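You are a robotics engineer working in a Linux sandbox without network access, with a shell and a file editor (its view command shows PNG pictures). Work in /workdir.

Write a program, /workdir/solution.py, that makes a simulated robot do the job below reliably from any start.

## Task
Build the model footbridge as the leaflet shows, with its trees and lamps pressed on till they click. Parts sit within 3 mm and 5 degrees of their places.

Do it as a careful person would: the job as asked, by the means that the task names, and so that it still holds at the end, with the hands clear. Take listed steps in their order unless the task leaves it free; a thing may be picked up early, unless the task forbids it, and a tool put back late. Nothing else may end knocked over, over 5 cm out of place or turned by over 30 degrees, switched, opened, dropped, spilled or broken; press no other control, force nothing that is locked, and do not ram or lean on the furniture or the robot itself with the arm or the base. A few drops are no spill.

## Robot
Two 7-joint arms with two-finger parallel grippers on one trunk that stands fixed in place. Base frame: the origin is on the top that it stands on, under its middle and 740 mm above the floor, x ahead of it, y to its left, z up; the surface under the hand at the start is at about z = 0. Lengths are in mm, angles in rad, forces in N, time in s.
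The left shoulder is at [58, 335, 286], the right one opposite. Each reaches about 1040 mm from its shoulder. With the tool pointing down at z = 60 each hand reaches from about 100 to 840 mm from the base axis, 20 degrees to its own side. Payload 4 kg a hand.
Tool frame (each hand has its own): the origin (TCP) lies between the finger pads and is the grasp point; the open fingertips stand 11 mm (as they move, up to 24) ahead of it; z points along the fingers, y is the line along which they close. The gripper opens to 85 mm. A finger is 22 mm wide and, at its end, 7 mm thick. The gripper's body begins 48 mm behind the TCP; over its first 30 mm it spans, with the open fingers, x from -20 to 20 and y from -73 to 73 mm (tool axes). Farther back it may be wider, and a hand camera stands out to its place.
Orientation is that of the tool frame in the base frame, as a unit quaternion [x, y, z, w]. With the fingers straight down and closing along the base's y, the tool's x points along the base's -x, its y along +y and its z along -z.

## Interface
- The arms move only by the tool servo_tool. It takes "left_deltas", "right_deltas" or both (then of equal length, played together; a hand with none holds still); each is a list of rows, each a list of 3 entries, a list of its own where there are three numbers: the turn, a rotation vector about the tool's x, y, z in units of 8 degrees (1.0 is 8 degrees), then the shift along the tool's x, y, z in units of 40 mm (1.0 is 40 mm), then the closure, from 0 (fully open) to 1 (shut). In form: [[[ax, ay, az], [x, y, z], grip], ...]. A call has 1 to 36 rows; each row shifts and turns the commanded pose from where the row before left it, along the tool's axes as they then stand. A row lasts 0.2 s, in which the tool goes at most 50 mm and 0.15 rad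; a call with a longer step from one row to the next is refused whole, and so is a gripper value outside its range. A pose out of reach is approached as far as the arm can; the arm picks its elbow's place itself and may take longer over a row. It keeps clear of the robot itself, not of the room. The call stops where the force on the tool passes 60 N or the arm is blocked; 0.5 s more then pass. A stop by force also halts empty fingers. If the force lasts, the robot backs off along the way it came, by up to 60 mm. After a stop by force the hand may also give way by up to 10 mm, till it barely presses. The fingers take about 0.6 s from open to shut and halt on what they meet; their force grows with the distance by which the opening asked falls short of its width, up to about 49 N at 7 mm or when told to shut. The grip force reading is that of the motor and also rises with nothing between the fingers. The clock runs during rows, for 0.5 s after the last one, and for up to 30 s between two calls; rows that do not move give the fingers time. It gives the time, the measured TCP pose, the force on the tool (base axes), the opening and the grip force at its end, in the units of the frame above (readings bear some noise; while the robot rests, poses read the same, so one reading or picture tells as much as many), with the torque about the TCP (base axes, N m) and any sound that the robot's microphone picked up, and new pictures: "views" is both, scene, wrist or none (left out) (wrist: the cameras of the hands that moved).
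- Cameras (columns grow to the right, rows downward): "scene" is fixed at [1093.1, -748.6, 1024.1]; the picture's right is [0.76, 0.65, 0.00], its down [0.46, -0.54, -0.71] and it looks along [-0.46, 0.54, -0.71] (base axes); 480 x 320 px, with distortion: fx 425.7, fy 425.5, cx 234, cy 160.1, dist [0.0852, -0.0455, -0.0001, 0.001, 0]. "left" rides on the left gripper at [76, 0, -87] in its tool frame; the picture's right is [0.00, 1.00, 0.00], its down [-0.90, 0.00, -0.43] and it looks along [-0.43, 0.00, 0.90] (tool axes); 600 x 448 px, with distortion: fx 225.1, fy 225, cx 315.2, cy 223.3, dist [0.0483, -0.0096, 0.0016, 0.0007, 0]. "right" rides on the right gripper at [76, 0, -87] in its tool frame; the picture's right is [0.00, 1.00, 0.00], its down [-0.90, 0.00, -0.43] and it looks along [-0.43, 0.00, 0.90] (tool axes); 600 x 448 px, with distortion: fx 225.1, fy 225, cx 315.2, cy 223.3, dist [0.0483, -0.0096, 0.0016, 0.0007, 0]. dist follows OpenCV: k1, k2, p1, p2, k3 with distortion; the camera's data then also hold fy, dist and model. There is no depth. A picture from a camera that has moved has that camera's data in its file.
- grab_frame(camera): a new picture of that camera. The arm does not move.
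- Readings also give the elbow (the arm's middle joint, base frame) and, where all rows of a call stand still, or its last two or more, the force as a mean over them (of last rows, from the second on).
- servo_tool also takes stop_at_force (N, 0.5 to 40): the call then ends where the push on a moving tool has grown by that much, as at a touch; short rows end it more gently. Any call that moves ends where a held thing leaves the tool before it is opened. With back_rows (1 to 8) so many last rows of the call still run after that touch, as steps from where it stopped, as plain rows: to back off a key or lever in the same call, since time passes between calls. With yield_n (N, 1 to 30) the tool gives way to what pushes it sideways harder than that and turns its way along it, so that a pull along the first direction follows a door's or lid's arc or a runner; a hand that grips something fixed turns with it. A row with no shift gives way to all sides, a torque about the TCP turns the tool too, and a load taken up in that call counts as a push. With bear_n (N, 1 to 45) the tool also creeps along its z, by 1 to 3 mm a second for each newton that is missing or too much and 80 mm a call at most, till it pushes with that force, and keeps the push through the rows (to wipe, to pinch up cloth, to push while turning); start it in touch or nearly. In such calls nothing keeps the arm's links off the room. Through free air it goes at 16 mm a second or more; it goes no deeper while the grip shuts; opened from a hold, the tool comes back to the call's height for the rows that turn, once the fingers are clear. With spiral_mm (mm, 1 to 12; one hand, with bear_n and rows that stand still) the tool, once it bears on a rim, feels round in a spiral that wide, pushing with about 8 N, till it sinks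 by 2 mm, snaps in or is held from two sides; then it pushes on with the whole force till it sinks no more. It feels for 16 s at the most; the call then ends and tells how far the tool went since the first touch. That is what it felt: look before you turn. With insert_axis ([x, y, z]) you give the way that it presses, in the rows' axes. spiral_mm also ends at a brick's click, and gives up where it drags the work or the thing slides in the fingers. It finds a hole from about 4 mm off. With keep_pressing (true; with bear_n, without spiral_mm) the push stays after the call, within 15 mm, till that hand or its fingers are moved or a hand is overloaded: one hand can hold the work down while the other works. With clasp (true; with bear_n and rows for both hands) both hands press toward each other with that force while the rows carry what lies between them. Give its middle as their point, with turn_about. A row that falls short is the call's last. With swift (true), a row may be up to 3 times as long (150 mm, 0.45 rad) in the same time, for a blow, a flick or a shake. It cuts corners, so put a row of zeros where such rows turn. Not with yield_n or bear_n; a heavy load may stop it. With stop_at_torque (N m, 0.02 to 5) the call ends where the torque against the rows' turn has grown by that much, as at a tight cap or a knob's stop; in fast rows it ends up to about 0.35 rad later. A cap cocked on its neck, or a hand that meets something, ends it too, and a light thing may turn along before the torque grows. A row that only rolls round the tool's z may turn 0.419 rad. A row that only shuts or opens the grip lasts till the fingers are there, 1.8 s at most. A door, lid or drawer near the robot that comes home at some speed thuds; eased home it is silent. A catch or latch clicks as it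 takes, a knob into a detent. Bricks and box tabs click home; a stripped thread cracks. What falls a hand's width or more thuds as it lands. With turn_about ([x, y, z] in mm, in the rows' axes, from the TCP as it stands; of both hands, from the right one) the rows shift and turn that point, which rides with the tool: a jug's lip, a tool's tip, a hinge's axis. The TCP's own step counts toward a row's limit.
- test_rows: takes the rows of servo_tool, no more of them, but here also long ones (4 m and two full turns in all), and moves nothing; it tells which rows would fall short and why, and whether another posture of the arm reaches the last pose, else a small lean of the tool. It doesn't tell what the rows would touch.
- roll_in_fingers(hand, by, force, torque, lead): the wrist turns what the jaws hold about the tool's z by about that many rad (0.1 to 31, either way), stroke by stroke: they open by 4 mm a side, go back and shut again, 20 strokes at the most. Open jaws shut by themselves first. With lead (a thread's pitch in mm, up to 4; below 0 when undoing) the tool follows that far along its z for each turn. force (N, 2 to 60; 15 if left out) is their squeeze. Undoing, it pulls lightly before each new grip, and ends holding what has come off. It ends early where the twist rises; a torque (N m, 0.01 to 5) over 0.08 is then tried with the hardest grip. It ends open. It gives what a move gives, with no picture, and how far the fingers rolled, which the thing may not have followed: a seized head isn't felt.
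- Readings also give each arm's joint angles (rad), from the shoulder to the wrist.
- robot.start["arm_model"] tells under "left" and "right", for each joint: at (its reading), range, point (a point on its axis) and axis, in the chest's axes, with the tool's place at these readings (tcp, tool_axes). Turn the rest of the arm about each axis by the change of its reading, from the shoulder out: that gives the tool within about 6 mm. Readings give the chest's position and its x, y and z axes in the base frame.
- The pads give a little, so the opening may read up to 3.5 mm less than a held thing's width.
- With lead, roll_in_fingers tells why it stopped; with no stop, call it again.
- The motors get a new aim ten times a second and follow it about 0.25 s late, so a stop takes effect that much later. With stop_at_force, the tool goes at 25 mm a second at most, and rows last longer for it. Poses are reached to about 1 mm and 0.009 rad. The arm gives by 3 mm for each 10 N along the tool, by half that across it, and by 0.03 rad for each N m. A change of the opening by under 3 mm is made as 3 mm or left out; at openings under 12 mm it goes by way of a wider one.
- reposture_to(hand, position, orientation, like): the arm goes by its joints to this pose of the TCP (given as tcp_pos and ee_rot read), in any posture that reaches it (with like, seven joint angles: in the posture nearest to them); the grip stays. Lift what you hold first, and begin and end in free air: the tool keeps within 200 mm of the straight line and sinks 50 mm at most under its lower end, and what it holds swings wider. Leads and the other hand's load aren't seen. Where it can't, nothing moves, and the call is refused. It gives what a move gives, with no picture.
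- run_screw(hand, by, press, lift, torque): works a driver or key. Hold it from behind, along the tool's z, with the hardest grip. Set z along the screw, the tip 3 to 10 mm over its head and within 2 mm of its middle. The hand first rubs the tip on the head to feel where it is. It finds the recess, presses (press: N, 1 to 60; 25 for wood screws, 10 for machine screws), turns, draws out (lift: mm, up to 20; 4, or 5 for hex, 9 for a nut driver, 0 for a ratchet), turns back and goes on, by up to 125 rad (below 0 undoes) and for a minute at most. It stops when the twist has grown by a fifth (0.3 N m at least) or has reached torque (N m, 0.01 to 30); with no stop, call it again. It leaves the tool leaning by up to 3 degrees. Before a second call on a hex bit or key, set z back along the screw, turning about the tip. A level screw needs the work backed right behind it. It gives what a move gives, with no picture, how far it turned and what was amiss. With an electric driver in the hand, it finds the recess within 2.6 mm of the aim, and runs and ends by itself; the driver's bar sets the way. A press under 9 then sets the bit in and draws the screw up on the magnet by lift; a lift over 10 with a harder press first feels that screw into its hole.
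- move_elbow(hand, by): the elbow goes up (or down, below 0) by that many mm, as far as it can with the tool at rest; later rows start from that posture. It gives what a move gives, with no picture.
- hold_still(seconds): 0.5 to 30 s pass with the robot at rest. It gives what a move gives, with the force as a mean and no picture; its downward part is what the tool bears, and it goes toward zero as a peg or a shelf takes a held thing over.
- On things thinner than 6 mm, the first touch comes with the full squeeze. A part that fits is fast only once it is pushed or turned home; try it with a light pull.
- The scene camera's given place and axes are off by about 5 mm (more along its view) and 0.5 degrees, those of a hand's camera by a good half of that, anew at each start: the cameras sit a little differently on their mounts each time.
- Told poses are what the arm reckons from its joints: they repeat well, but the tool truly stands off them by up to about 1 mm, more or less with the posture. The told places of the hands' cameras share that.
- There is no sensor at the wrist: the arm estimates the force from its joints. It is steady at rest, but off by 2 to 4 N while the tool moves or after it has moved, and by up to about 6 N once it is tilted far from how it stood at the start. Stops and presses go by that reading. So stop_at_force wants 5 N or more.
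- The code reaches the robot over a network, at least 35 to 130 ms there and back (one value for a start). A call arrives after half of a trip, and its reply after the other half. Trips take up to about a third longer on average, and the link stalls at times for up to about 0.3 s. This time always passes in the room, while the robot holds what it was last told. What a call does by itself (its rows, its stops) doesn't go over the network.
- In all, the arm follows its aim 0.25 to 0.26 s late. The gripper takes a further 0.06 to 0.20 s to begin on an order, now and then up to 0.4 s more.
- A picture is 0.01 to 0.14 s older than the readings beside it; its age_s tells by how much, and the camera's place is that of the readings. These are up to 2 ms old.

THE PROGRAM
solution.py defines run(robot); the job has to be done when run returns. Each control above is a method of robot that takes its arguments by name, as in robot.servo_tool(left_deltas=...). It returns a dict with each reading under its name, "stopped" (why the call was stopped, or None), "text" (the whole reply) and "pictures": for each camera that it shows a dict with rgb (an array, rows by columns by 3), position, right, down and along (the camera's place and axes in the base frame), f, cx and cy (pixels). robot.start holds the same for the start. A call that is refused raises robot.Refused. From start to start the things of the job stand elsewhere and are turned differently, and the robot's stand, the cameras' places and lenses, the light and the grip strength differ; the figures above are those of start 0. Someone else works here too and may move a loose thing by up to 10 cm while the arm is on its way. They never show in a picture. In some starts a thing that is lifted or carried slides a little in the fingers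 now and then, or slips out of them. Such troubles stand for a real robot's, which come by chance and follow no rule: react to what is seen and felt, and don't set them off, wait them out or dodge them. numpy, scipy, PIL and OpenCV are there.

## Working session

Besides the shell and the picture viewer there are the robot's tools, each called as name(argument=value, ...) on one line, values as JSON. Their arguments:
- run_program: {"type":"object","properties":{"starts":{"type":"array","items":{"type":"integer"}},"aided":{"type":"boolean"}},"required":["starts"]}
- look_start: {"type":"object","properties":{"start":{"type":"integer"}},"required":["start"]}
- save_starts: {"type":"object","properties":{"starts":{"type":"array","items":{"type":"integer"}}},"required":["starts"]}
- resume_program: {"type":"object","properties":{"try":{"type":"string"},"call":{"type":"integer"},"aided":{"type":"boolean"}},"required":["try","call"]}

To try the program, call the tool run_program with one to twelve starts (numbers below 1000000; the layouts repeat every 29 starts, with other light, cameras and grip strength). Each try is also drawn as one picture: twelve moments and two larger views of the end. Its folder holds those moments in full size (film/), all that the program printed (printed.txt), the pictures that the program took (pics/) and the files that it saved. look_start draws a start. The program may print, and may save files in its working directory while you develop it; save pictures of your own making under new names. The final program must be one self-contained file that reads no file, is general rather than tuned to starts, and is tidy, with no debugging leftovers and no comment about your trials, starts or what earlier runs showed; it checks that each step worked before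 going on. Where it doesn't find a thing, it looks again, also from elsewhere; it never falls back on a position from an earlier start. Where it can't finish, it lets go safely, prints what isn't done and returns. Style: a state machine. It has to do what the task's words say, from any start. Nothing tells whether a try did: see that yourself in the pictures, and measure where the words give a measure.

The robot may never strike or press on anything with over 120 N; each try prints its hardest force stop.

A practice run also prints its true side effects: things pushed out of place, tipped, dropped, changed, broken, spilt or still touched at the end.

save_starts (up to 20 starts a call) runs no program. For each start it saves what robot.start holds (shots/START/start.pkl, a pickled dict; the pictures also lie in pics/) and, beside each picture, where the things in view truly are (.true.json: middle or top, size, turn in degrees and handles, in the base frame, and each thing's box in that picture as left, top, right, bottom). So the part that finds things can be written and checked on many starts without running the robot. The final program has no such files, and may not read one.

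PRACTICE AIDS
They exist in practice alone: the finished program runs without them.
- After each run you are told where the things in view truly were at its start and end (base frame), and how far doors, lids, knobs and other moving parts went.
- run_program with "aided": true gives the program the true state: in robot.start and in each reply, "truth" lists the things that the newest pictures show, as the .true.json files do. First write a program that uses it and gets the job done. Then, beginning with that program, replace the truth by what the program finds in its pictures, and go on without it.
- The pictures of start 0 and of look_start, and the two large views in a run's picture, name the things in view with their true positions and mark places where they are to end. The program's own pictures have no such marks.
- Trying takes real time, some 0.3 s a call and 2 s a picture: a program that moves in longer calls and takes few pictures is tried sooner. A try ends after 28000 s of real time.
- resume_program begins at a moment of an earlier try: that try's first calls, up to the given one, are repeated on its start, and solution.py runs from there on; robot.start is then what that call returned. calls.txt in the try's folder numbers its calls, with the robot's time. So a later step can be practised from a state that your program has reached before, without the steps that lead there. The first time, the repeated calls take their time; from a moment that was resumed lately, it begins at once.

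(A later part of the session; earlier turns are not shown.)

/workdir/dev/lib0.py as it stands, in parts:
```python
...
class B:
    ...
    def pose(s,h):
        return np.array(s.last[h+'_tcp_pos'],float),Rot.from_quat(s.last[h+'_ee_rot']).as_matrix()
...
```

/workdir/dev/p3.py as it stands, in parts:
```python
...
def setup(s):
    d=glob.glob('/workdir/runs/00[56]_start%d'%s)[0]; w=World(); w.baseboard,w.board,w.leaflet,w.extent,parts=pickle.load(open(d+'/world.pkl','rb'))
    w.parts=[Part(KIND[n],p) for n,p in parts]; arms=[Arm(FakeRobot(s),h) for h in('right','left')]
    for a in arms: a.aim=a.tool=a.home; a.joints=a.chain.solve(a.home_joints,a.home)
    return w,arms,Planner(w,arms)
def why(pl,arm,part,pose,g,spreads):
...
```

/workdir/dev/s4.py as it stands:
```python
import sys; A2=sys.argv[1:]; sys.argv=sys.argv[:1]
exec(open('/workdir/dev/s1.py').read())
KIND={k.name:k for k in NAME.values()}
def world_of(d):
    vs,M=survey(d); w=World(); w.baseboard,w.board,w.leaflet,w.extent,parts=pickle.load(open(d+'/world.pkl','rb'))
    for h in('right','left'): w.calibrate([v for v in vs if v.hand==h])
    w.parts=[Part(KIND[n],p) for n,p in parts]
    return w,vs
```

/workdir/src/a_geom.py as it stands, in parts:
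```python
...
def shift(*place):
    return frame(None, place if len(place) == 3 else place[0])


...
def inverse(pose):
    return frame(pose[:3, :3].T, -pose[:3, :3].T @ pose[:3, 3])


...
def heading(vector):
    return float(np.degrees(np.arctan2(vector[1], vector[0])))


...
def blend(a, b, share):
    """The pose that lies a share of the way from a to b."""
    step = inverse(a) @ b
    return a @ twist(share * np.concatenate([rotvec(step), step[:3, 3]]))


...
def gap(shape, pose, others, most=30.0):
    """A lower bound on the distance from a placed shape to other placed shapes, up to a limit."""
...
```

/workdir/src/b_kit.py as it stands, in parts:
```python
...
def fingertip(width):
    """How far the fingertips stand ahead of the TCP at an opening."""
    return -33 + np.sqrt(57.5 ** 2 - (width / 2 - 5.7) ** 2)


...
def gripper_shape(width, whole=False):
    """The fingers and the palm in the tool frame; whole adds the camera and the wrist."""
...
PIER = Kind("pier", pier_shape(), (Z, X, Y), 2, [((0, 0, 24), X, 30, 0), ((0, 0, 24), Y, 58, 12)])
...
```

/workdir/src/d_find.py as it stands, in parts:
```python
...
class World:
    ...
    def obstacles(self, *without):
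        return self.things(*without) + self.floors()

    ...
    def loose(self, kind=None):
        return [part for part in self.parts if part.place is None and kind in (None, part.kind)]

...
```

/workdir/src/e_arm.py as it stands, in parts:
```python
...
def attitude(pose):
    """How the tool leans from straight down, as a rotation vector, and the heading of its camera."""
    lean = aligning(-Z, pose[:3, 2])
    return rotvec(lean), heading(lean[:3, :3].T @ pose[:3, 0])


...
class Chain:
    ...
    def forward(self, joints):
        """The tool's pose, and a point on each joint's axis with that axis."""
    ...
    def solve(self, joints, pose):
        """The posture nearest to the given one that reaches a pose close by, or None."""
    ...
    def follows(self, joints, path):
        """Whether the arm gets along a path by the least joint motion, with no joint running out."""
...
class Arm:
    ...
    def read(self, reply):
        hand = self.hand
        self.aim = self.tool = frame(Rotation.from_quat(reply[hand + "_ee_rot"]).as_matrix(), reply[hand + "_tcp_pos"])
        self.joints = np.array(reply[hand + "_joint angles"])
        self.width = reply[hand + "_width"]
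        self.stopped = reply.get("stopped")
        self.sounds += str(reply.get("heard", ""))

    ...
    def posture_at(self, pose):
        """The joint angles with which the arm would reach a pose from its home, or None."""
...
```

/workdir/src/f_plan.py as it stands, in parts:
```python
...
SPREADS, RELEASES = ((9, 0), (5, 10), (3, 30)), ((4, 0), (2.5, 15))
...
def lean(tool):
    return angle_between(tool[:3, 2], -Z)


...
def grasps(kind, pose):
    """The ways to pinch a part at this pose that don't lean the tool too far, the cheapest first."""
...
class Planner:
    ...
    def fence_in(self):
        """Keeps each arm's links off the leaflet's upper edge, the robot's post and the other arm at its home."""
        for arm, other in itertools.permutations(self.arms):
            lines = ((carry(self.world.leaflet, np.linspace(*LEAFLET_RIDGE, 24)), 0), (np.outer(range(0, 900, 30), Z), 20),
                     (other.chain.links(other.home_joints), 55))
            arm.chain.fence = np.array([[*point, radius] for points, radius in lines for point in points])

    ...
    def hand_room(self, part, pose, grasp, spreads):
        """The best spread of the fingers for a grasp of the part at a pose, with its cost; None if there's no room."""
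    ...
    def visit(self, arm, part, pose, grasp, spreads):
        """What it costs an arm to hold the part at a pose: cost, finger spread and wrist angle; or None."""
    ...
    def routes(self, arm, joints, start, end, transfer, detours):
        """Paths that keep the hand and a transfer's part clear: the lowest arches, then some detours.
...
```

```bash
cd /workdir && cat > /tmp/t.py <<'E'
import sys; sys.argv=sys.argv[:1]
exec(open('/workdir/dev/p3.py').read())
w,arms,pl=setup(11); part=min(w.parts,key=lambda q:np.linalg.norm(q.middle-[1,230,10]))
print(np.round(part.pose,2))
for q in w.loose(PIER): w.parts.remove(q)
for arm in arms:
    C=collections.Counter()
    for g in grasps(part.kind,part.pose):
        tool=part.pose@inverse(g.held); r=why(pl,arm,part,part.pose,g,SPREADS); C[r]+=1
        room=pl.hand_room(part,part.pose,g,SPREADS)
        if room and g.cost<60+lean(tool)**2/100 and abs(fingertip(g.width)-10)<30:
            # any posture at all?
            sols=[]
            for i in range(12):
                q=np.random.uniform(-1,1,7)*[3,2,3,0,3,2,3]+[0,0,0,2,0,0,0]
                for k in range(8):
                    t=arm.chain.forward(q)[0]; q2=arm.chain.solve(q,blend(t,tool,1/(8-k)))
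                    if q2 is None: break
                    q=q2
                else:
                    q=(q+np.pi)%(2*np.pi)-np.pi; sols.append((arm.chain.room(q)[0],q))
            best=max(sols,key=lambda s:s[0],default=None)
            key=(g.width,round(lean(tool)),round(heading(tool[:3,2])/10),round(attitude(tool)[1]/10))
            if key not in C:
                C[key]=1; print(arm.hand,key,r,best and (round(best[0],2),best[1].round(1)), (lambda j: j is not None and (j.round(1),arm.chain.forward(j)[1][3].round()))(arm.posture_at(tool)))
E
python3 /tmp/t.py | cut -c1-190
```

```text
[[ -0.03   0.93  -0.36   8.52]
 [ -1.    -0.03   0.01 230.3 ]
 [ -0.     0.36   0.93   5.81]
 [  0.     0.     0.     1.  ]]
right (34, 21, 0, 9) ok (np.float64(0.97), array([ 1.8,  1. , -0.2,  1.3,  0.6,  1.1, -0.7])) (array([-1. , -1. , -2.4,  1.3, -0.3,  1. , -0.1]), array([-165.,  -43.,  496.]))
right (34, 21, 0, -9) ik (np.float64(0.75), array([ 1.6,  1. , -0.5,  1.3,  0.8,  1.2,  2.3])) False
right (34, 26, -4, -9) ok (np.float64(0.45), array([ 2.2,  1.3,  1. ,  1. ,  2.6, -1.5,  0. ])) (array([ 1.6,  1.2, -0.5,  0.9,  0.7,  1.6,  2.5]), array([ 40.,  59., 446.]))
right (34, 26, 3, 9) ok (np.float64(0.88), array([-0.6, -1.2, -1.9,  1.6, -1. ,  0.8,  0.5])) (array([-0.9, -0.9, -2.6,  1.7, -0. ,  0.5, -0.3]), array([-157.,  -79.,  545.]))
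right (34, 26, 3, -9) ok (np.float64(0.84), array([-0.6, -1.2, -2. ,  1.7,  2.2, -0.8,  0.4])) (array([-0.7, -1.1, -2.1,  1.7, -0.8,  0.7, -2.8]), array([-249., -107.,  466.]))
right (34, 36, 6, 9) ok (np.float64(0.6), array([ 1.4,  1.1, -0.9,  1.9, -1.3, -1.2,  1.4])) (array([-0.7, -0.9, -2.4,  1.9, -0.4,  0.1,  0.1]), array([-202., -113.,  534.]))
right (34, 36, -6, -10) ik (np.float64(0.06), array([ 1.9,  1.4,  0.7,  0.4,  2.7, -2. , -0.2])) False
right (34, 26, -4, 9) ok (np.float64(0.56), array([ 1.8,  1.1, -0.1,  0.9,  0.4,  1.5, -0.5])) (array([ 1.5,  1.3, -1. ,  0.9,  1.1,  1.8, -0.8]), array([ 88.,  73., 405.]))
right (40, 6, 0, 0) ok (np.float64(1.01), array([ 1.6,  0.9, -0.3,  1.4,  0.4,  0.9, -2. ])) (array([ 1.4,  1. , -0.7,  1.4,  0.8,  1.1, -2.3]), array([137.,  14., 515.]))
right (40, 6, 0, 18) ok (np.float64(0.69), array([ 2.3,  1.3,  1.4,  1.4,  2. , -1.4, -1. ])) (array([ 1.3,  1.1, -0.9,  1.4,  1. ,  1.2,  0.7]), array([169.,  24., 486.]))
right (50, 6, 0, 0) ok (np.float64(1.03), array([ 2. ,  0.9,  0.5,  1.4, -0.4,  0.9, -1.5])) (array([ 1.4,  1. , -0.7,  1.4,  0.8,  1.1, -2.3]), array([133.,  18., 512.]))
right (50, 6, 0, 18) ok (np.float64(1.14), array([ 1.6,  0.9, -0.2,  1.4,  0.3,  0.9,  1.2])) (array([ 1.3,  1.1, -0.9,  1.4,  1. ,  1.2,  0.7]), array([170.,  28., 479.]))
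right (30, 6, 0, 0) ok (np.float64(0.75), array([ 1.4,  1. , -0.8,  1.4, -2.3, -1.1,  0.8])) (array([ 1.4,  1. , -0.8,  1.4,  0.8,  1.1, -2.4]), array([142.,  12., 518.]))
right (30, 6, 0, 18) ok (np.float64(1.06), array([ 1.5,  0.9, -0.4,  1.4,  0.5,  1. ,  1. ])) (array([ 1.3,  1.1, -1. ,  1.4,  1. ,  1.2,  0.7]), array([169.,  21., 491.]))
right (30, 9, 18, 0) ok (np.float64(1.07), array([ 1.4,  0.9, -0.4,  1.5,  0.2,  0.8, -1.8])) (array([ 1.2,  0.9, -0.7,  1.5,  0.5,  0.9, -2. ]), array([174., -12., 537.]))
right (30, 9, 18, 18) ok (np.float64(1.07), array([ 1.3,  0.9, -0.6,  1.5,  0.4,  0.9,  1.2])) (array([ 1.1,  1. , -0.9,  1.5,  0.7,  1. ,  1. ]), array([218.,  -6., 503.]))
right (60, 6, 0, 0) ok (np.float64(1.14), array([ 1.9,  0.9,  0.3,  1.4, -0.1,  0.9, -1.7])) (array([ 1.4,  1. , -0.7,  1.4,  0.8,  1. , -2.3]), array([128.,  21., 507.]))
right (60, 6, 0, 18) ok (np.float64(1.01), array([ 1.4,  1. , -0.6,  1.4,  0.8,  1. ,  0.9])) (array([ 1.3,  1.1, -0.9,  1.4,  1. ,  1.2,  0.7]), array([171.,  32., 471.]))
right (20, 6, 0, 0) ok (np.float64(1.09), array([ 1.9,  0.8,  0.2,  1.4, -0.1,  0.9, -1.7])) (array([ 1.3,  1. , -0.8,  1.4,  0.9,  1.2, -2.4]), array([151.,  10., 516.]))
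right (20, 6, 0, 18) ok (np.float64(0.76), array([-1.9, -1.1,  2.1,  1.5,  1.1,  1.3,  0.7])) (array([ 1.3,  1.1, -1. ,  1.4,  1. ,  1.2,  0.7]), array([170.,  18., 496.]))
right (40, 21, 0, 0) ok (np.float64(0.94), array([ 2.1,  1. ,  0.4,  1.3, -0. ,  1. , -1.9])) (array([-0.9, -1.1, -2.3,  1.3, -0.4,  1.1, -1.5]), array([-193.,  -50.,  473.]))
right (40, 21, 0, 18) ik (np.float64(0.92), array([ 1.7,  1. , -0.3,  1.3,  0.6,  1.1,  0.8])) False
right (50, 21, 0, 0) ok (np.float64(0.63), array([-0.7, -1.4, -1.6,  1.3, -1.1,  1.4, -1.2])) (array([-0.9, -1.1, -2.3,  1.3, -0.5,  1.1, -1.5]), array([-193.,  -44.,  464.]))
right (50, 21, 0, 18) ok (np.float64(1.05), array([2. , 1. , 0.2, 1.3, 0.2, 1. , 1.1])) (array([ 1.5,  1.2, -0.9,  1.3,  1.2,  1.5,  0.6]), array([113.,  54., 451.]))
right (30, 21, 0, 0) ok (np.float64(0.91), array([-0.8, -1.1, -2.1,  1.3, -0.6,  1.1, -1.4])) (array([-0.9, -1.1, -2.3,  1.3, -0.4,  1.1, -1.6]), array([-183.,  -54.,  490.]))
right (30, 21, 0, 18) ik (np.float64(0.65), array([-0.7, -1.4, -1.7,  1.3, -1. ,  1.4,  2. ])) False
right (60, 21, 0, 0) ok (np.float64(0.74), array([ 1.6,  1. , -0.5,  1.3, -2.3, -1.2,  0.7])) (array([-1.2, -1. , -2.9,  1.3,  0.2,  1. , -1.9]), array([-93., -10., 514.]))
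right (60, 21, 0, 18) ok (np.float64(0.89), array([ 1.7,  1. , -0.4,  1.3,  0.8,  1.1,  0.8])) (array([ 1.5,  1.2, -0.9,  1.3,  1.2,  1.4,  0.6]), array([107.,  54., 452.]))
right (20, 21, 0, 0) ok (np.float64(0.74), array([ 2.3,  1. ,  0.8,  1.4, -0.4,  1.1, -1.6])) (array([-0.9, -1. , -2.4,  1.3, -0.3,  1.1, -1.6]), array([-175.,  -58.,  505.]))
right (20, 21, 0, 18) ok (np.float64(0.71), array([ 2.3,  1. ,  0.9,  1.4, -0.4,  1.1,  1.6])) (array([-1. , -1. , -2.5,  1.3, -0.1,  1. ,  1.4]), array([-150.,  -51.,  521.]))
right (40, 9, 18, 0) ok (np.float64(1.06), array([ 1.8,  0.9,  0.4,  1.5, -0.6,  0.9, -1.2])) (array([ 1.2,  0.9, -0.6,  1.4,  0.5,  0.9, -2. ]), array([174.,  -9., 534.]))
right (40, 9, 18, 18) ok (np.float64(1.09), array([ 1.2,  1. , -0.7,  1.4,  0.6,  0.9,  1.1])) (array([ 1.1,  1.1, -0.9,  1.4,  0.7,  1. ,  1. ]), array([219.,  -3., 498.]))
right (40, 36, 0, 0) ok (np.float64(0.66), array([ 2.4,  1.2,  0.9,  1.2, -0.2,  1.2, -1.8])) (array([-0.7, -1.3, -2. ,  1.2, -0.5,  1.2, -1.6]), array([-252.,  -68.,  391.]))
right (40, 36, 0, 18) ok (np.float64(0.83), array([-0.7, -1.3, -2.1,  1.2, -0.4,  1.2,  1.5])) (array([-0.9, -1.1, -2.6,  1.2,  0.1,  1.1,  1.1]), array([-177.,  -34.,  470.]))
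right (50, 36, 0, 0) ok (np.float64(0.55), array([ 2.5,  1.5,  1.4,  1.2, -0.8,  1.3, -1.5])) (array([-0.8, -1.3, -2.1,  1.2, -0.4,  1.2, -1.6]), array([-246.,  -60.,  390.]))
right (50, 36, 0, 18) ok (np.float64(0.85), array([2.1, 1.1, 0.2, 1.2, 0.4, 1.2, 0.9])) (array([-1. , -1.1, -2.6,  1.2,  0.2,  1.1,  1.1]), array([-172.,  -27.,  464.]))
right (30, 36, 0, 0) ok (np.float64(0.85), array([ 2.2,  1. ,  0.3,  1.2,  0.3,  1.2, -2.2])) (array([-0.7, -1.3, -2. ,  1.2, -0.5,  1.2, -1.6]), array([-258.,  -75.,  391.]))
right (30, 36, 0, 18) ok (np.float64(0.86), array([2.2, 1.1, 0.4, 1.2, 0.3, 1.2, 1. ])) (array([-0.9, -1.1, -2.6,  1.2,  0.1,  1.2,  1.2]), array([-181.,  -42.,  475.]))
right (60, 36, 0, 0) ok (np.float64(0.54), array([-1.5, -1.2,  2.5,  1.2, -2. , -1.5,  0.6])) (array([-0.8, -1.3, -2.1,  1.2, -0.4,  1.2, -1.7]), array([-238.,  -53.,  392.]))
right (60, 36, 0, 18) ok (np.float64(0.86), array([2.1, 1.1, 0.2, 1.2, 0.4, 1.2, 0.9])) (array([-1. , -1.1, -2.7,  1.2,  0.2,  1.1,  1.1]), array([-166.,  -20.,  458.]))
right (20, 36, 0, 0) ok (np.float64(0.64), array([ 2.4,  1.2,  0.9,  1.2, -0.2,  1.2, -1.8])) (array([-0.7, -1.3, -1.9,  1.2, -0.5,  1.3, -1.6]), array([-264.,  -82.,  391.]))
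right (20, 36, 0, 18) ok (np.float64(0.79), array([2.3, 1.1, 0.5, 1.2, 0.2, 1.2, 1.1])) (array([-0.9, -1.1, -2.6,  1.2,  0.1,  1.2,  1.2]), array([-187.,  -49.,  480.]))
right (40, 51, 0, 0) ok (np.float64(0.54), array([ 2.5,  1.5,  1.2,  1.1, -0.4,  1.4, -1.7])) (array([-0.7, -1.5, -1.8,  1. , -0.5,  1.4, -1.7]), array([-280.,  -81.,  289.]))
right (40, 51, 0, 18) ok (np.float64(0.65), array([-0.7, -1.5, -1.9,  1. , -0.4,  1.4,  1.4])) (array([-0.8, -1.3, -2.4,  1. ,  0.1,  1.3,  1.1]), array([-232.,  -45.,  392.]))
right (50, 51, 0, 0) ok (np.float64(0.65), array([ 2.4,  1.4,  0.8,  1. , -0. ,  1.3, -2. ])) (array([-0.7, -1.5, -1.8,  1. , -0.5,  1.4, -1.7]), array([-275.,  -75.,  289.]))
right (30, 51, 0, 0) ok (np.float64(0.7), array([-0.7, -1.3, -2.2,  1. , -0.1,  1.3, -1.9])) (array([-0.6, -1.5, -1.7,  1. , -0.6,  1.4, -1.6]), array([-284.,  -88.,  289.]))
right (30, 51, 0, 18) ok (np.float64(0.71), array([-0.8, -1.3, -2.3,  1. , -0. ,  1.3,  1.2])) (array([-0.8, -1.3, -2.4,  1. ,  0.1,  1.3,  1.1]), array([-238.,  -53.,  395.]))
right (60, 51, 0, 0) ok (np.float64(0.59), array([ 2.1,  1.3,  0.1,  1. , -2.4, -1.5,  0.8])) (array([-0.7, -1.5, -1.8,  1. , -0.5,  1.4, -1.7]), array([-270.,  -68.,  289.]))
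right (50, 51, 0, 18) ok (np.float64(0.66), array([2.2, 1.3, 0.4, 1. , 0.4, 1.4, 0.9])) (array([-0.8, -1.3, -2.4,  1. ,  0.1,  1.3,  1.1]), array([-227.,  -39.,  387.]))
left (34, 21, 0, 9) ik (np.float64(-0.07), array([ 1.8,  1.1, -1.3,  2.6,  1.2,  1.2,  0.6])) False
left (34, 21, 0, -9) ik (np.float64(-0.08), array([-0.1, -0.7, -2.3,  2.6,  2.6, -0.3,  3. ])) False
left (34, 26, -4, -9) ik (np.float64(-0.2), array([ 0.5, -1.7, -1.1,  2.7, -1.1,  1.4,  0.8])) False
left (34, 26, 3, 9) ik (np.float64(0.09), array([-0.1, -1.8, -1.2,  2.4,  2.2, -1.8,  1.1])) False
left (34, 26, 3, -9) ik (np.float64(0.08), array([ 1.9,  0.7, -0.6,  2.4, -2.5, -0.7,  1.6])) False
left (34, 36, 6, 9) ok (np.float64(0.27), array([ 1.4,  1.1, -1.1,  2.3,  0.8,  1.2,  1.4])) (array([-0.3, -1.3, -1.8,  2.3, -0.8,  1.3, -2.5]), array([-334.,  241.,  403.]))
left (34, 36, -6, -10) ik (np.float64(-0.24), array([ 0.9, -1.8, -1.1,  2.8, -1.1,  1.4,  0.5])) False
left (34, 26, -4, 9) ik (np.float64(-0.17), array([ 2.2,  1.2, -1.5,  2.7, -2. , -1.5,  3.1])) False
left (40, 6, 0, 0) ik (np.float64(-0.25), array([ 1.6,  1.2, -1.7,  2.8,  1.2,  1.3,  2. ])) False
left (40, 6, 0, 18) ik (np.float64(-0.25), array([ 1.7,  1.4, -1.9,  2.8,  1.1,  1.6, -1.3])) False
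left (50, 6, 0, 0) ik (np.float64(-0.28), array([-0.2, -1.3, -1.2,  2.8,  2. , -1.3,  3. ])) False
left (50, 6, 0, 18) ik (np.float64(-0.28), array([ 1.6,  1.1, -1.4,  2.8, -1.7, -1.1,  2. ])) False
left (30, 6, 0, 0) ik (np.float64(-0.21), array([-0.1, -1.1, -1.3,  2.7, -1.1,  1.2, -0.3])) False
left (30, 6, 0, 18) ik (np.float64(-0.22), array([-0.3, -0.5, -2.2,  2.8, -1.1,  0.3,  2.3])) False
left (30, 9, 18, 0) ik (np.float64(-0.36), array([-1.4, -0.4, -2.8,  2.9, -1.9,  0.3,  0.5])) False
left (30, 9, 18, 18) ik (np.float64(-0.33), array([ 1.1,  0.7, -1.1,  2.9,  1.8,  0.5, -0.8])) False
left (60, 6, 0, 0) ik (np.float64(-0.32), array([ 1.8,  0.8, -0.9,  2.9,  1.8,  0.7,  1.9])) False
left (60, 6, 0, 18) ik (np.float64(-0.32), array([ 1.8,  0.8, -1. ,  2.9, -1.4, -0.7,  1.9])) False
left (20, 6, 0, 0) ik (np.float64(-0.18), array([ 1.5,  0.7, -1.3,  2.7,  1.2,  0.8,  2.5])) False
left (20, 6, 0, 18) ik (np.float64(-0.19), array([-0.5, -0.4, -2.4,  2.7,  2.5, -0.2, -1.3])) False
left (40, 21, 0, 0) ik (np.float64(-0.07), array([ 1.9,  1.6, -1.8,  2.6,  1. ,  1.8,  1.8])) False
left (40, 21, 0, 18) ik (np.float64(-0.07), array([ 0.3, -1.1, -1.6,  2.6, -1. ,  0.9,  2.1])) False
left (50, 21, 0, 0) ik (np.float64(-0.09), array([ 2. ,  0.9, -1. ,  2.6,  1.2,  0.9,  2.3])) False
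left (50, 21, 0, 18) ik (np.float64(-0.09), array([ 1.8,  1.3, -1.5,  2.6, -2. , -1.4,  2. ])) False
left (30, 21, 0, 0) ik (np.float64(-0.04), array([ 0.1, -1.7, -1. ,  2.6,  2.2, -1.7,  2.6])) False
left (30, 21, 0, 18) ik (np.float64(-0.04), array([ 0.2, -0.9, -1.8,  2.6, -0.9,  0.7,  1.9])) False
left (60, 21, 0, 0) ik (np.float64(-0.12), array([-0. , -0.8, -2.3,  2.7, -1. ,  0.4, -1.3])) False
left (60, 21, 0, 18) ik (np.float64(-0.12), array([ 0.2, -1.7, -1.2,  2.6,  2.1, -1.6, -0.6])) False
left (20, 21, 0, 0) ik (np.float64(-0.02), array([ 1.8,  0.8, -1.1,  2.6,  1. ,  0.9,  2.5])) False
left (20, 21, 0, 18) ik (np.float64(-0.02), array([ 0.3, -1.2, -1.5,  2.5, -0.9,  1.1,  2.1])) False
left (40, 9, 18, 0) ik (np.float64(-0.37), array([-0.9, -1.2, -1. ,  2.9, -0.8,  1.4,  0.7])) False
left (40, 9, 18, 18) ik (np.float64(-0.37), array([ 1.1,  0.9, -1.4,  2.9, -1.4, -0.7,  2.3])) False
left (40, 36, 0, 0) ik (np.float64(0.13), array([ 0.4, -1.2, -1.8,  2.4,  2.4, -1. ,  1.6])) False
left (40, 36, 0, 18) ik (np.float64(0.13), array([ 0.4, -1.6, -1.5,  2.4,  2.2, -1.4, -1.2])) False
left (50, 36, 0, 0) ik (np.float64(0.11), array([ 1.9,  1.6, -1.6,  2.4, -2.1, -1.8, -1.3])) False
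left (50, 36, 0, 18) ik (np.float64(0.11), array([ 0.4, -1.8, -1.3,  2.4, -1. ,  1.6,  2.1])) False
left (30, 36, 0, 0) ik (np.float64(0.14), array([ 2. ,  1.1, -1.1,  2.4,  0.9,  1.3,  2.3])) False
left (30, 36, 0, 18) ik (np.float64(0.14), array([ 1.9,  1.4, -1.4,  2.4, -2.2, -1.7,  2. ])) False
left (60, 36, 0, 0) ik (np.float64(0.09), array([ 0.4, -2. , -1.2,  2.4,  2.2, -1.8,  2.2])) False
left (60, 36, 0, 18) ik (np.float64(0.09), array([ 2. ,  1.8, -1.6,  2.4,  1. ,  1.9, -1.4])) False
left (20, 36, 0, 0) ik (np.float64(0.16), array([ 0.4, -1.4, -1.6,  2.4, -0.8,  1.2, -1.3])) False
left (20, 36, 0, 18) ik (np.float64(0.16), array([ 0.4, -1.2, -1.7,  2.4, -0.7,  1.1,  1.7])) False
left (40, 51, 0, 0) ik (np.float64(0.32), array([ 0.5, -1.7, -1.6,  2.2, -0.8,  1.5, -1.4])) False
left (40, 51, 0, 18) ok (np.float64(0.31), array([ 2.4,  1. , -0.6,  2.2, -2.4, -1.2,  2.6])) (array([-1.1, -1.4,  2. ,  2.3,  0.9,  1.6, -0.9]), array([-136.,  -33.,  366.]))
left (50, 51, 0, 0) ik (np.float64(0.3), array([ 0.4, -1.5, -1.9,  2.2,  2.4, -1.2,  1.5])) False
left (30, 51, 0, 0) ik (np.float64(0.33), array([ 0.4, -1.3, -1.9,  2.2,  2.5, -1.2,  1.4])) False
left (30, 51, 0, 18) ok (np.float64(0.33), array([ 0.4, -1.4, -1.9,  2.2,  2.5, -1.2, -1.7])) (array([-1.1, -1.5,  1.9,  2.3,  0.9,  1.7, -1. ]), array([-123.,  -45.,  341.]))
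left (60, 51, 0, 0) ik (np.float64(0.25), array([-0.8, -1.1,  2.6,  2.3,  0.8,  1.1,  2.6])) False
left (50, 51, 0, 18) ok (np.float64(0.31), array([ 0.5, -1.8, -1.5,  2.2,  2.3, -1.6, -1.4])) (array([-1.1, -1.3,  2.1,  2.3,  0.9,  1.5, -0.9]), array([-153.,  -16.,  394.]))
```

```bash
cd /workdir && cat > /tmp/t.py <<'E'
import sys; sys.argv=sys.argv[:1]
exec(open('/workdir/dev/p3.py').read())
w,arms,pl=setup(11); pl.fence_in(); part=min(w.parts,key=lambda q:np.linalg.norm(q.middle-[1,230,10]))
for q in w.loose(PIER): w.parts.remove(q)
seen=set()
for arm in arms:
    for g in grasps(part.kind,part.pose):
        tool=part.pose@inverse(g.held); key=(arm.hand,round(lean(tool)),round(heading(tool[:3,2])/10),round(attitude(tool)[1]/10))
        if key in seen: continue
        v=pl.visit(arm,part,part.pose,g,SPREADS)
        if v:
            seen.add(key); before=tool@shift(0,0,-g.standoff); t0=time.time()
            clear=list(pl.routes(arm,None,arm.home,before,None,100)); ok=[p for p in clear if arm.chain.follows(arm.home_joints,p)]
            print(key,g.width,'cost %.0f'%(g.cost+v[0]),'clear',len(clear),'follows',len(ok),'%.1fs'%(time.time()-t0),'gap %.0f'%gap(gripper_shape(85,True),shift(0,0,20)@before,w.obstacles()))
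E
python3 /tmp/t.py | cut -c1-190
```

```text
('right', 21, 0, 9) 34 cost 5 clear 2 follows 0 1.0s gap 30
('right', 26, 3, 9) 34 cost 7 clear 1 follows 0 1.1s gap 30
('right', 26, 3, -9) 34 cost 7 clear 0 follows 0 1.1s gap 30
('right', 36, 6, 9) 34 cost 13 clear 0 follows 0 1.0s gap 17
('right', 9, 18, 0) 30 cost 52 clear 1 follows 1 1.3s gap -1
('right', 21, 0, 0) 40 cost 55 clear 20 follows 0 1.3s gap 30
('right', 21, 0, 18) 20 cost 57 clear 14 follows 0 1.2s gap 30
('right', 36, 0, 0) 40 cost 63 clear 7 follows 0 1.1s gap 30
('right', 36, 0, 18) 40 cost 63 clear 2 follows 0 1.0s gap 30
('right', 24, 18, 0) 20 cost 82 clear 1 follows 1 1.1s gap -4
('right', 51, 0, 0) 40 cost 76 clear 5 follows 0 1.0s gap 30
('right', 51, 0, 18) 40 cost 76 clear 3 follows 0 1.0s gap 30
('left', 36, 6, 9) 34 cost 13 clear 3 follows 1 1.0s gap 17
('left', 51, 0, 18) 40 cost 76 clear 11 follows 8 1.0s gap 30
```

```bash
cd /workdir && ls -la . src dev && wc -l src/*.py && cat dev/build.sh && cat dev/hooks.py
```

```text
.:
total 144
drwxr-xr-x  8 agent agent   4096 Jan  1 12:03 .
drwxr-xr-x 22 root  root    4096 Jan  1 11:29 ..
drwxr-xr-x  3 agent agent   4096 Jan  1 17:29 dev
drwxr-xr-x  2 agent agent   4096 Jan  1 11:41 pics
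drwxr-xr-x 28 agent agent   4096 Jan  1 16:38 runs
drwxr-xr-x 30 agent agent   4096 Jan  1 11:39 shots
-rw-r--r--  1 agent agent 105951 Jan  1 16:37 solution.py
drwxr-xr-x  2 agent agent   4096 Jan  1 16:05 src
drwxr-xr-x  3 agent agent   4096 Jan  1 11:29 start0
-rw-r--r--  1 agent agent    642 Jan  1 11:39 summ.py
-rw-r--r--  1 agent agent    550 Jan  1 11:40 summ2.py

dev:
total 176
drwxr-xr-x 3 agent agent 4096 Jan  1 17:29 .
drwxr-xr-x 8 agent agent 4096 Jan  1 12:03 ..
-rw-r--r-- 1 agent agent  839 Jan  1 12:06 ba.py
-rwxr-xr-x 1 agent agent  295 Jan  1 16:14 build.sh
-rw-r--r-- 1 agent agent 1496 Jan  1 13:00 c1.py
-rw-r--r-- 1 agent agent 1638 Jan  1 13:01 c2.py
-rw-r--r-- 1 agent agent 1745 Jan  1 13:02 c3.py
-rw-r--r-- 1 agent agent  843 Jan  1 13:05 c4.py
-rw-r--r-- 1 agent agent 1045 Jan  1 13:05 c5.py
-rw-r--r-- 1 agent agent 1179 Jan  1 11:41 e1.py
-rw-r--r-- 1 agent agent 3005 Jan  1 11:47 e2.py
-rw-r--r-- 1 agent agent 1623 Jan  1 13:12 e3.py
-rw-r--r-- 1 agent agent 1101 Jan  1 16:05 e4.py
-rw-r--r-- 1 agent agent  301 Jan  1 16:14 ed.py
-rw-r--r-- 1 agent agent 1187 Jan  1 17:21 h1.py
-rw-r--r-- 1 agent agent 5674 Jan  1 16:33 hooks.py
-rwxr-xr-x 1 agent agent  473 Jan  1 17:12 lg.sh
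-rw-r--r-- 1 agent agent 2111 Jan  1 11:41 lib0.py
-rw-r--r-- 1 agent agent 2339 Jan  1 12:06 m1.py
-rw-r--r-- 1 agent agent  578 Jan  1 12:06 m2.py
-rw-r--r-- 1 agent agent  824 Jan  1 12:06 m3.py
-rw-r--r-- 1 agent agent 3577 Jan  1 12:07 m4.py
-rw-r--r-- 1 agent agent 1765 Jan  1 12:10 m5.py
-rw-r--r-- 1 agent agent 2820 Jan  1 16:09 meas.py
-rw-r--r-- 1 agent agent  804 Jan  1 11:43 mont.py
-rw-r--r-- 1 agent agent  457 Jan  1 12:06 mount0.pkl
-rw-r--r-- 1 agent agent  132 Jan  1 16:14 only_trees.py
-rw-r--r-- 1 agent agent 2344 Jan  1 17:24 p1.py
-rw-r--r-- 1 agent agent  531 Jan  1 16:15 p2.py
-rw-r--r-- 1 agent agent 1909 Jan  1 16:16 p3.py
-rw-r--r-- 1 agent agent 1467 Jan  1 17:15 r1.py
-rw-r--r-- 1 agent agent 1300 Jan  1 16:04 r2.py
-rw-r--r-- 1 agent agent  400 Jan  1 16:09 r3.py
-rw-r--r-- 1 agent agent 1586 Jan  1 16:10 r4.py
-rw-r--r-- 1 agent agent  819 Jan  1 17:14 r5.py
-rw-r--r-- 1 agent agent 2809 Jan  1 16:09 s1.py
-rw-r--r-- 1 agent agent 1401 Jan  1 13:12 s2.py
-rw-r--r-- 1 agent agent 1122 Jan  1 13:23 s3.py
-rw-r--r-- 1 agent agent  397 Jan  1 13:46 s4.py
-rw-r--r-- 1 agent agent  801 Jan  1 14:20 s5.py
drwxr-xr-x 2 agent agent 4096 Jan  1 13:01 src_old
-rw-r--r-- 1 agent agent 1173 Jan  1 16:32 t1.py
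-rw-r--r-- 1 agent agent  463 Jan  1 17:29 top.py

src:
total 128
drwxr-xr-x 2 agent agent  4096 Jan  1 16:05 .
drwxr-xr-x 8 agent agent  4096 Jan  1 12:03 ..
-rw-r--r-- 1 agent agent 12944 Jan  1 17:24 a_geom.py
-rw-r--r-- 1 agent agent 10549 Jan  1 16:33 b_kit.py
-rw-r--r-- 1 agent agent 17500 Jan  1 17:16 c_view.py
-rw-r--r-- 1 agent agent 20165 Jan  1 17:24 d_find.py
-rw-r--r-- 1 agent agent  8889 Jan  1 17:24 e_arm.py
-rw-r--r-- 1 agent agent 17718 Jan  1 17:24 f_plan.py
-rw-r--r-- 1 agent agent 17275 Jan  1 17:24 g_job.py
   286 src/a_geom.py
   224 src/b_kit.py
   331 src/c_view.py
   376 src/d_find.py
   188 src/e_arm.py
   310 src/f_plan.py
   374 src/g_job.py
  2089 total
#!/bin/bash
# build.sh [extra dev files]: concatenates the sources into solution.py
cd /workdir; if [ $# = 0 ]; then cat src/*.py | grep -v '#DEV' > solution.py; else cat src/*.py "$@" > solution.py; fi
python3 -c "import ast;ast.parse(open('/workdir/solution.py').read())" && wc -l solution.py


# ---- development hooks
import pickle, time, traceback
np.set_printoptions(precision=2, suppress=True, linewidth=200)
LOG=open('log.txt','w'); SNAPS=[]; B=[None]; CUR=['']; CALLS=[0]
def log(*a): print(*a,file=LOG,flush=True)
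def pshow(T): return '%s r%s'%(T[:3,3],np.degrees(rotvec(T)))
def eshow(T): return '%s e%s'%(T[:3,3].round(1),np.degrees(Rotation.from_matrix(T[:3,:3]).as_euler('xyz')).round(1))
def wsnap():
    b=B[0]; w=b.world; j=b.transfer
    return dict(baseboard=w.baseboard,board=w.board,leaflet=w.leaflet,extent=w.extent,
        parts=[(p.kind.name,p.pose,w.places.index(p.place) if p.place else None) for p in w.parts],
        job=j and dict(kind=j.part.kind.name,index=w.parts.index(j.part) if j.part in w.parts else None,held=j.held,planned=j.grasp.held,width=j.grasp.width,place=w.places.index(j.place) if j.place else None,end=j.end,hand=j.arm.hand),
        mounts={a.hand:(a.mount.error,a.mount.board_hue) for a in b.arms},arms={a.hand:(a.tool,a.joints,a.width) for a in b.arms})
def wrap(owner,name,after):
    old=owner[name] if isinstance(owner,dict) else getattr(owner,name)
    def new(*a,**k):
        r=old(*a,**k); after(r,*a,**k); return r
    if isinstance(owner,dict): owner[name]=new
    else: setattr(owner,name,new)
def on_view(v,arm,picture=None):
    n=len(SNAPS); cv2.imwrite('v%03d.png'%n,np.ascontiguousarray(v.rgb[:,:,::-1]))
    pic=dict(right=v.told[:3,0],down=v.told[:3,1],along=v.told[:3,2],position=v.told[:3,3],f=v.focal[0],fy=v.focal[1],cx=v.centre[0],cy=v.centre[1],dist=v.dist)
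    SNAPS.append(dict(pic=pic,hand=arm.hand,tool=arm.tool,width=arm.width,state=CUR[0],world=wsnap())); v.number=n
    log('  view',n,arm.hand)
wrap(Arm,'view',on_view)
def on_read(r,arm,reply):
    if B[0] is None: return
    CALLS[0]+=1; j=B[0].transfer; extra=''
    if j and CUR[0] in('align','seat','press') and j.arm is arm:
        try:
            g=j.goal(B[0].world); p=arm.tool@j.held; extra=' off %s %.2f'%(B[0].world.baseboard[:3,:3].T@(p-g)[:3,3],apart(p,g)[1])
        except Exception: pass
    odd={k:v for k,v in reply.items() if not k.startswith(('left','right','chest','stopped in','stops so')) and k not in('t','text','stopped','pictures','arm_model')}
    log('  t%.1f %s tcp%s w%.1f g%.0f F%s%s %s %s'%(reply['t'],arm.hand[0],arm.tool[:3,3].round(1),arm.width,reply[arm.hand+'_gripper_force'],np.round(reply[arm.hand+'_ft_force'],0),extra,(reply.get('stopped') or '').replace('the force on the tool changed by as much as was asked','touch')[:200].split('; the commanded')[0],odd or ''))
    known=('t:','left_','right_','chest')
    rest=[l for l in reply.get('text','').split('\n') if l.strip() and not l.startswith(known) and 'joints allow' not in l and not l.startswith(('stopped in','heard','stops so','the '))]
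    if rest: log('     text:',' | '.join(rest)[:400])
wrap(Arm,'read',on_read)
wrap(globals(),'measure_hold',lambda r,view,kind,held,*a,**k: log('  hold: from planned',pshow(r[1]@inverse(B[0].transfer.grasp.held)),'change',pshow(r[1]@inverse(held)),'support %.2f'%r[0],'SLID'*r[2]))
wrap(globals(),'fit_hold',lambda r,view,kind,held,*a,**k: CUR[0]=='grasp' and log('  grip: change',pshow(r[1]@inverse(held)),'support %.2f'%r[0]))
wrap(globals(),'settle',lambda r,kind,views,pose,levels,screens,*a,**k: CUR[0]=='approach' and log('  settle: change %.1f %.1f'%kind.mismatch(r,pose),'support %.2f %d'%edge_support(views,kind.shape,r,screens)))
wrap(World,'fit_baseboard',lambda r,w,views,*a: log('  baseboard',r is not None and eshow(r),'support %.2f %d'%edge_support(views,BASEBOARD.shape,w.baseboard if r is None else r,w.screens())))
wrap(World,'refit',lambda r,w,part,*a,**k: log('  refit',part.kind.name,eshow(inverse(w.baseboard)@part.pose),'support',r and round(r,2)))
wrap(World,'forget',lambda r,w,part: log('  FORGET',part.kind.name,part.middle.round()))
wrap(World,'calibrate',lambda r,w,views: log('  calibrate',r,len(views),pshow(views[0].mount.error),eshow(w.baseboard)))
wrap(World,'find_missing',lambda r,w,views,*a,**k: log('\n'.join('  part %s %s %s %s'%(p.kind.name,p.middle.round(1),eshow(p.pose).split(' e')[1],'%.2f c%.2f'%(p.seen.support,p.seen.colour) if hasattr(p,'seen') else '') for p in w.parts if not p.place)))
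def on_plan(j,pl,places):
    if j:
        tool=j.part.pose@inverse(j.held); end=j.goal(pl.world)@inverse(j.held)
        log('  plan',j.part.kind.name,j.part.middle.round(),j.arm.hand,'place',pl.world.places.index(j.place) if j.place else eshow(j.end),'cost %.0f width %d open %.0f/%.0f lean %.0f/%.0f cam %.0f/%.0f'%(j.cost,j.grasp.width,j.opening,j.release,lean(tool),lean(end),attitude(tool)[1],attitude(end)[1]),'tcp in part',inverse(j.held)[:3,3])
wrap(Planner,'next_transfer',on_plan)
wrap(Planner,'route',lambda r,pl,arm,end,*a,**k: r is None and log('  NO ROUTE',arm.hand,eshow(end),arm.joints))
def staged(name):
    old=getattr(Builder,name)
    def new(self):
        CUR[0]=name; t=time.process_time(); log(name.upper()); r=old(self)
        if time.process_time()-t>3: log('  cpu %.0f s'%(time.process_time()-t))
        return r
    setattr(Builder,name,new)
for s_ in State:
    if s_ is not State.DONE: staged(s_.name.lower())
exec(EXTRA) if 'EXTRA' in globals() else None
wrap(Builder,'setback',lambda r,b,reason,*a,**k: log('  SETBACK',reason))
def run(robot):
    b=Builder(robot); B[0]=b
    try: b.run()
    except Exception: traceback.print_exc(file=LOG); print(traceback.format_exc()[-900:])
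    finally:
        pickle.dump(dict(snaps=SNAPS,end=wsnap(),start={k:v for k,v in robot.start.items() if k!='pictures'}),open('snaps.pkl','wb')); LOG.flush()
        print('views',len(SNAPS),'calls',CALLS[0],'cpu %.0f'%time.process_time())
```

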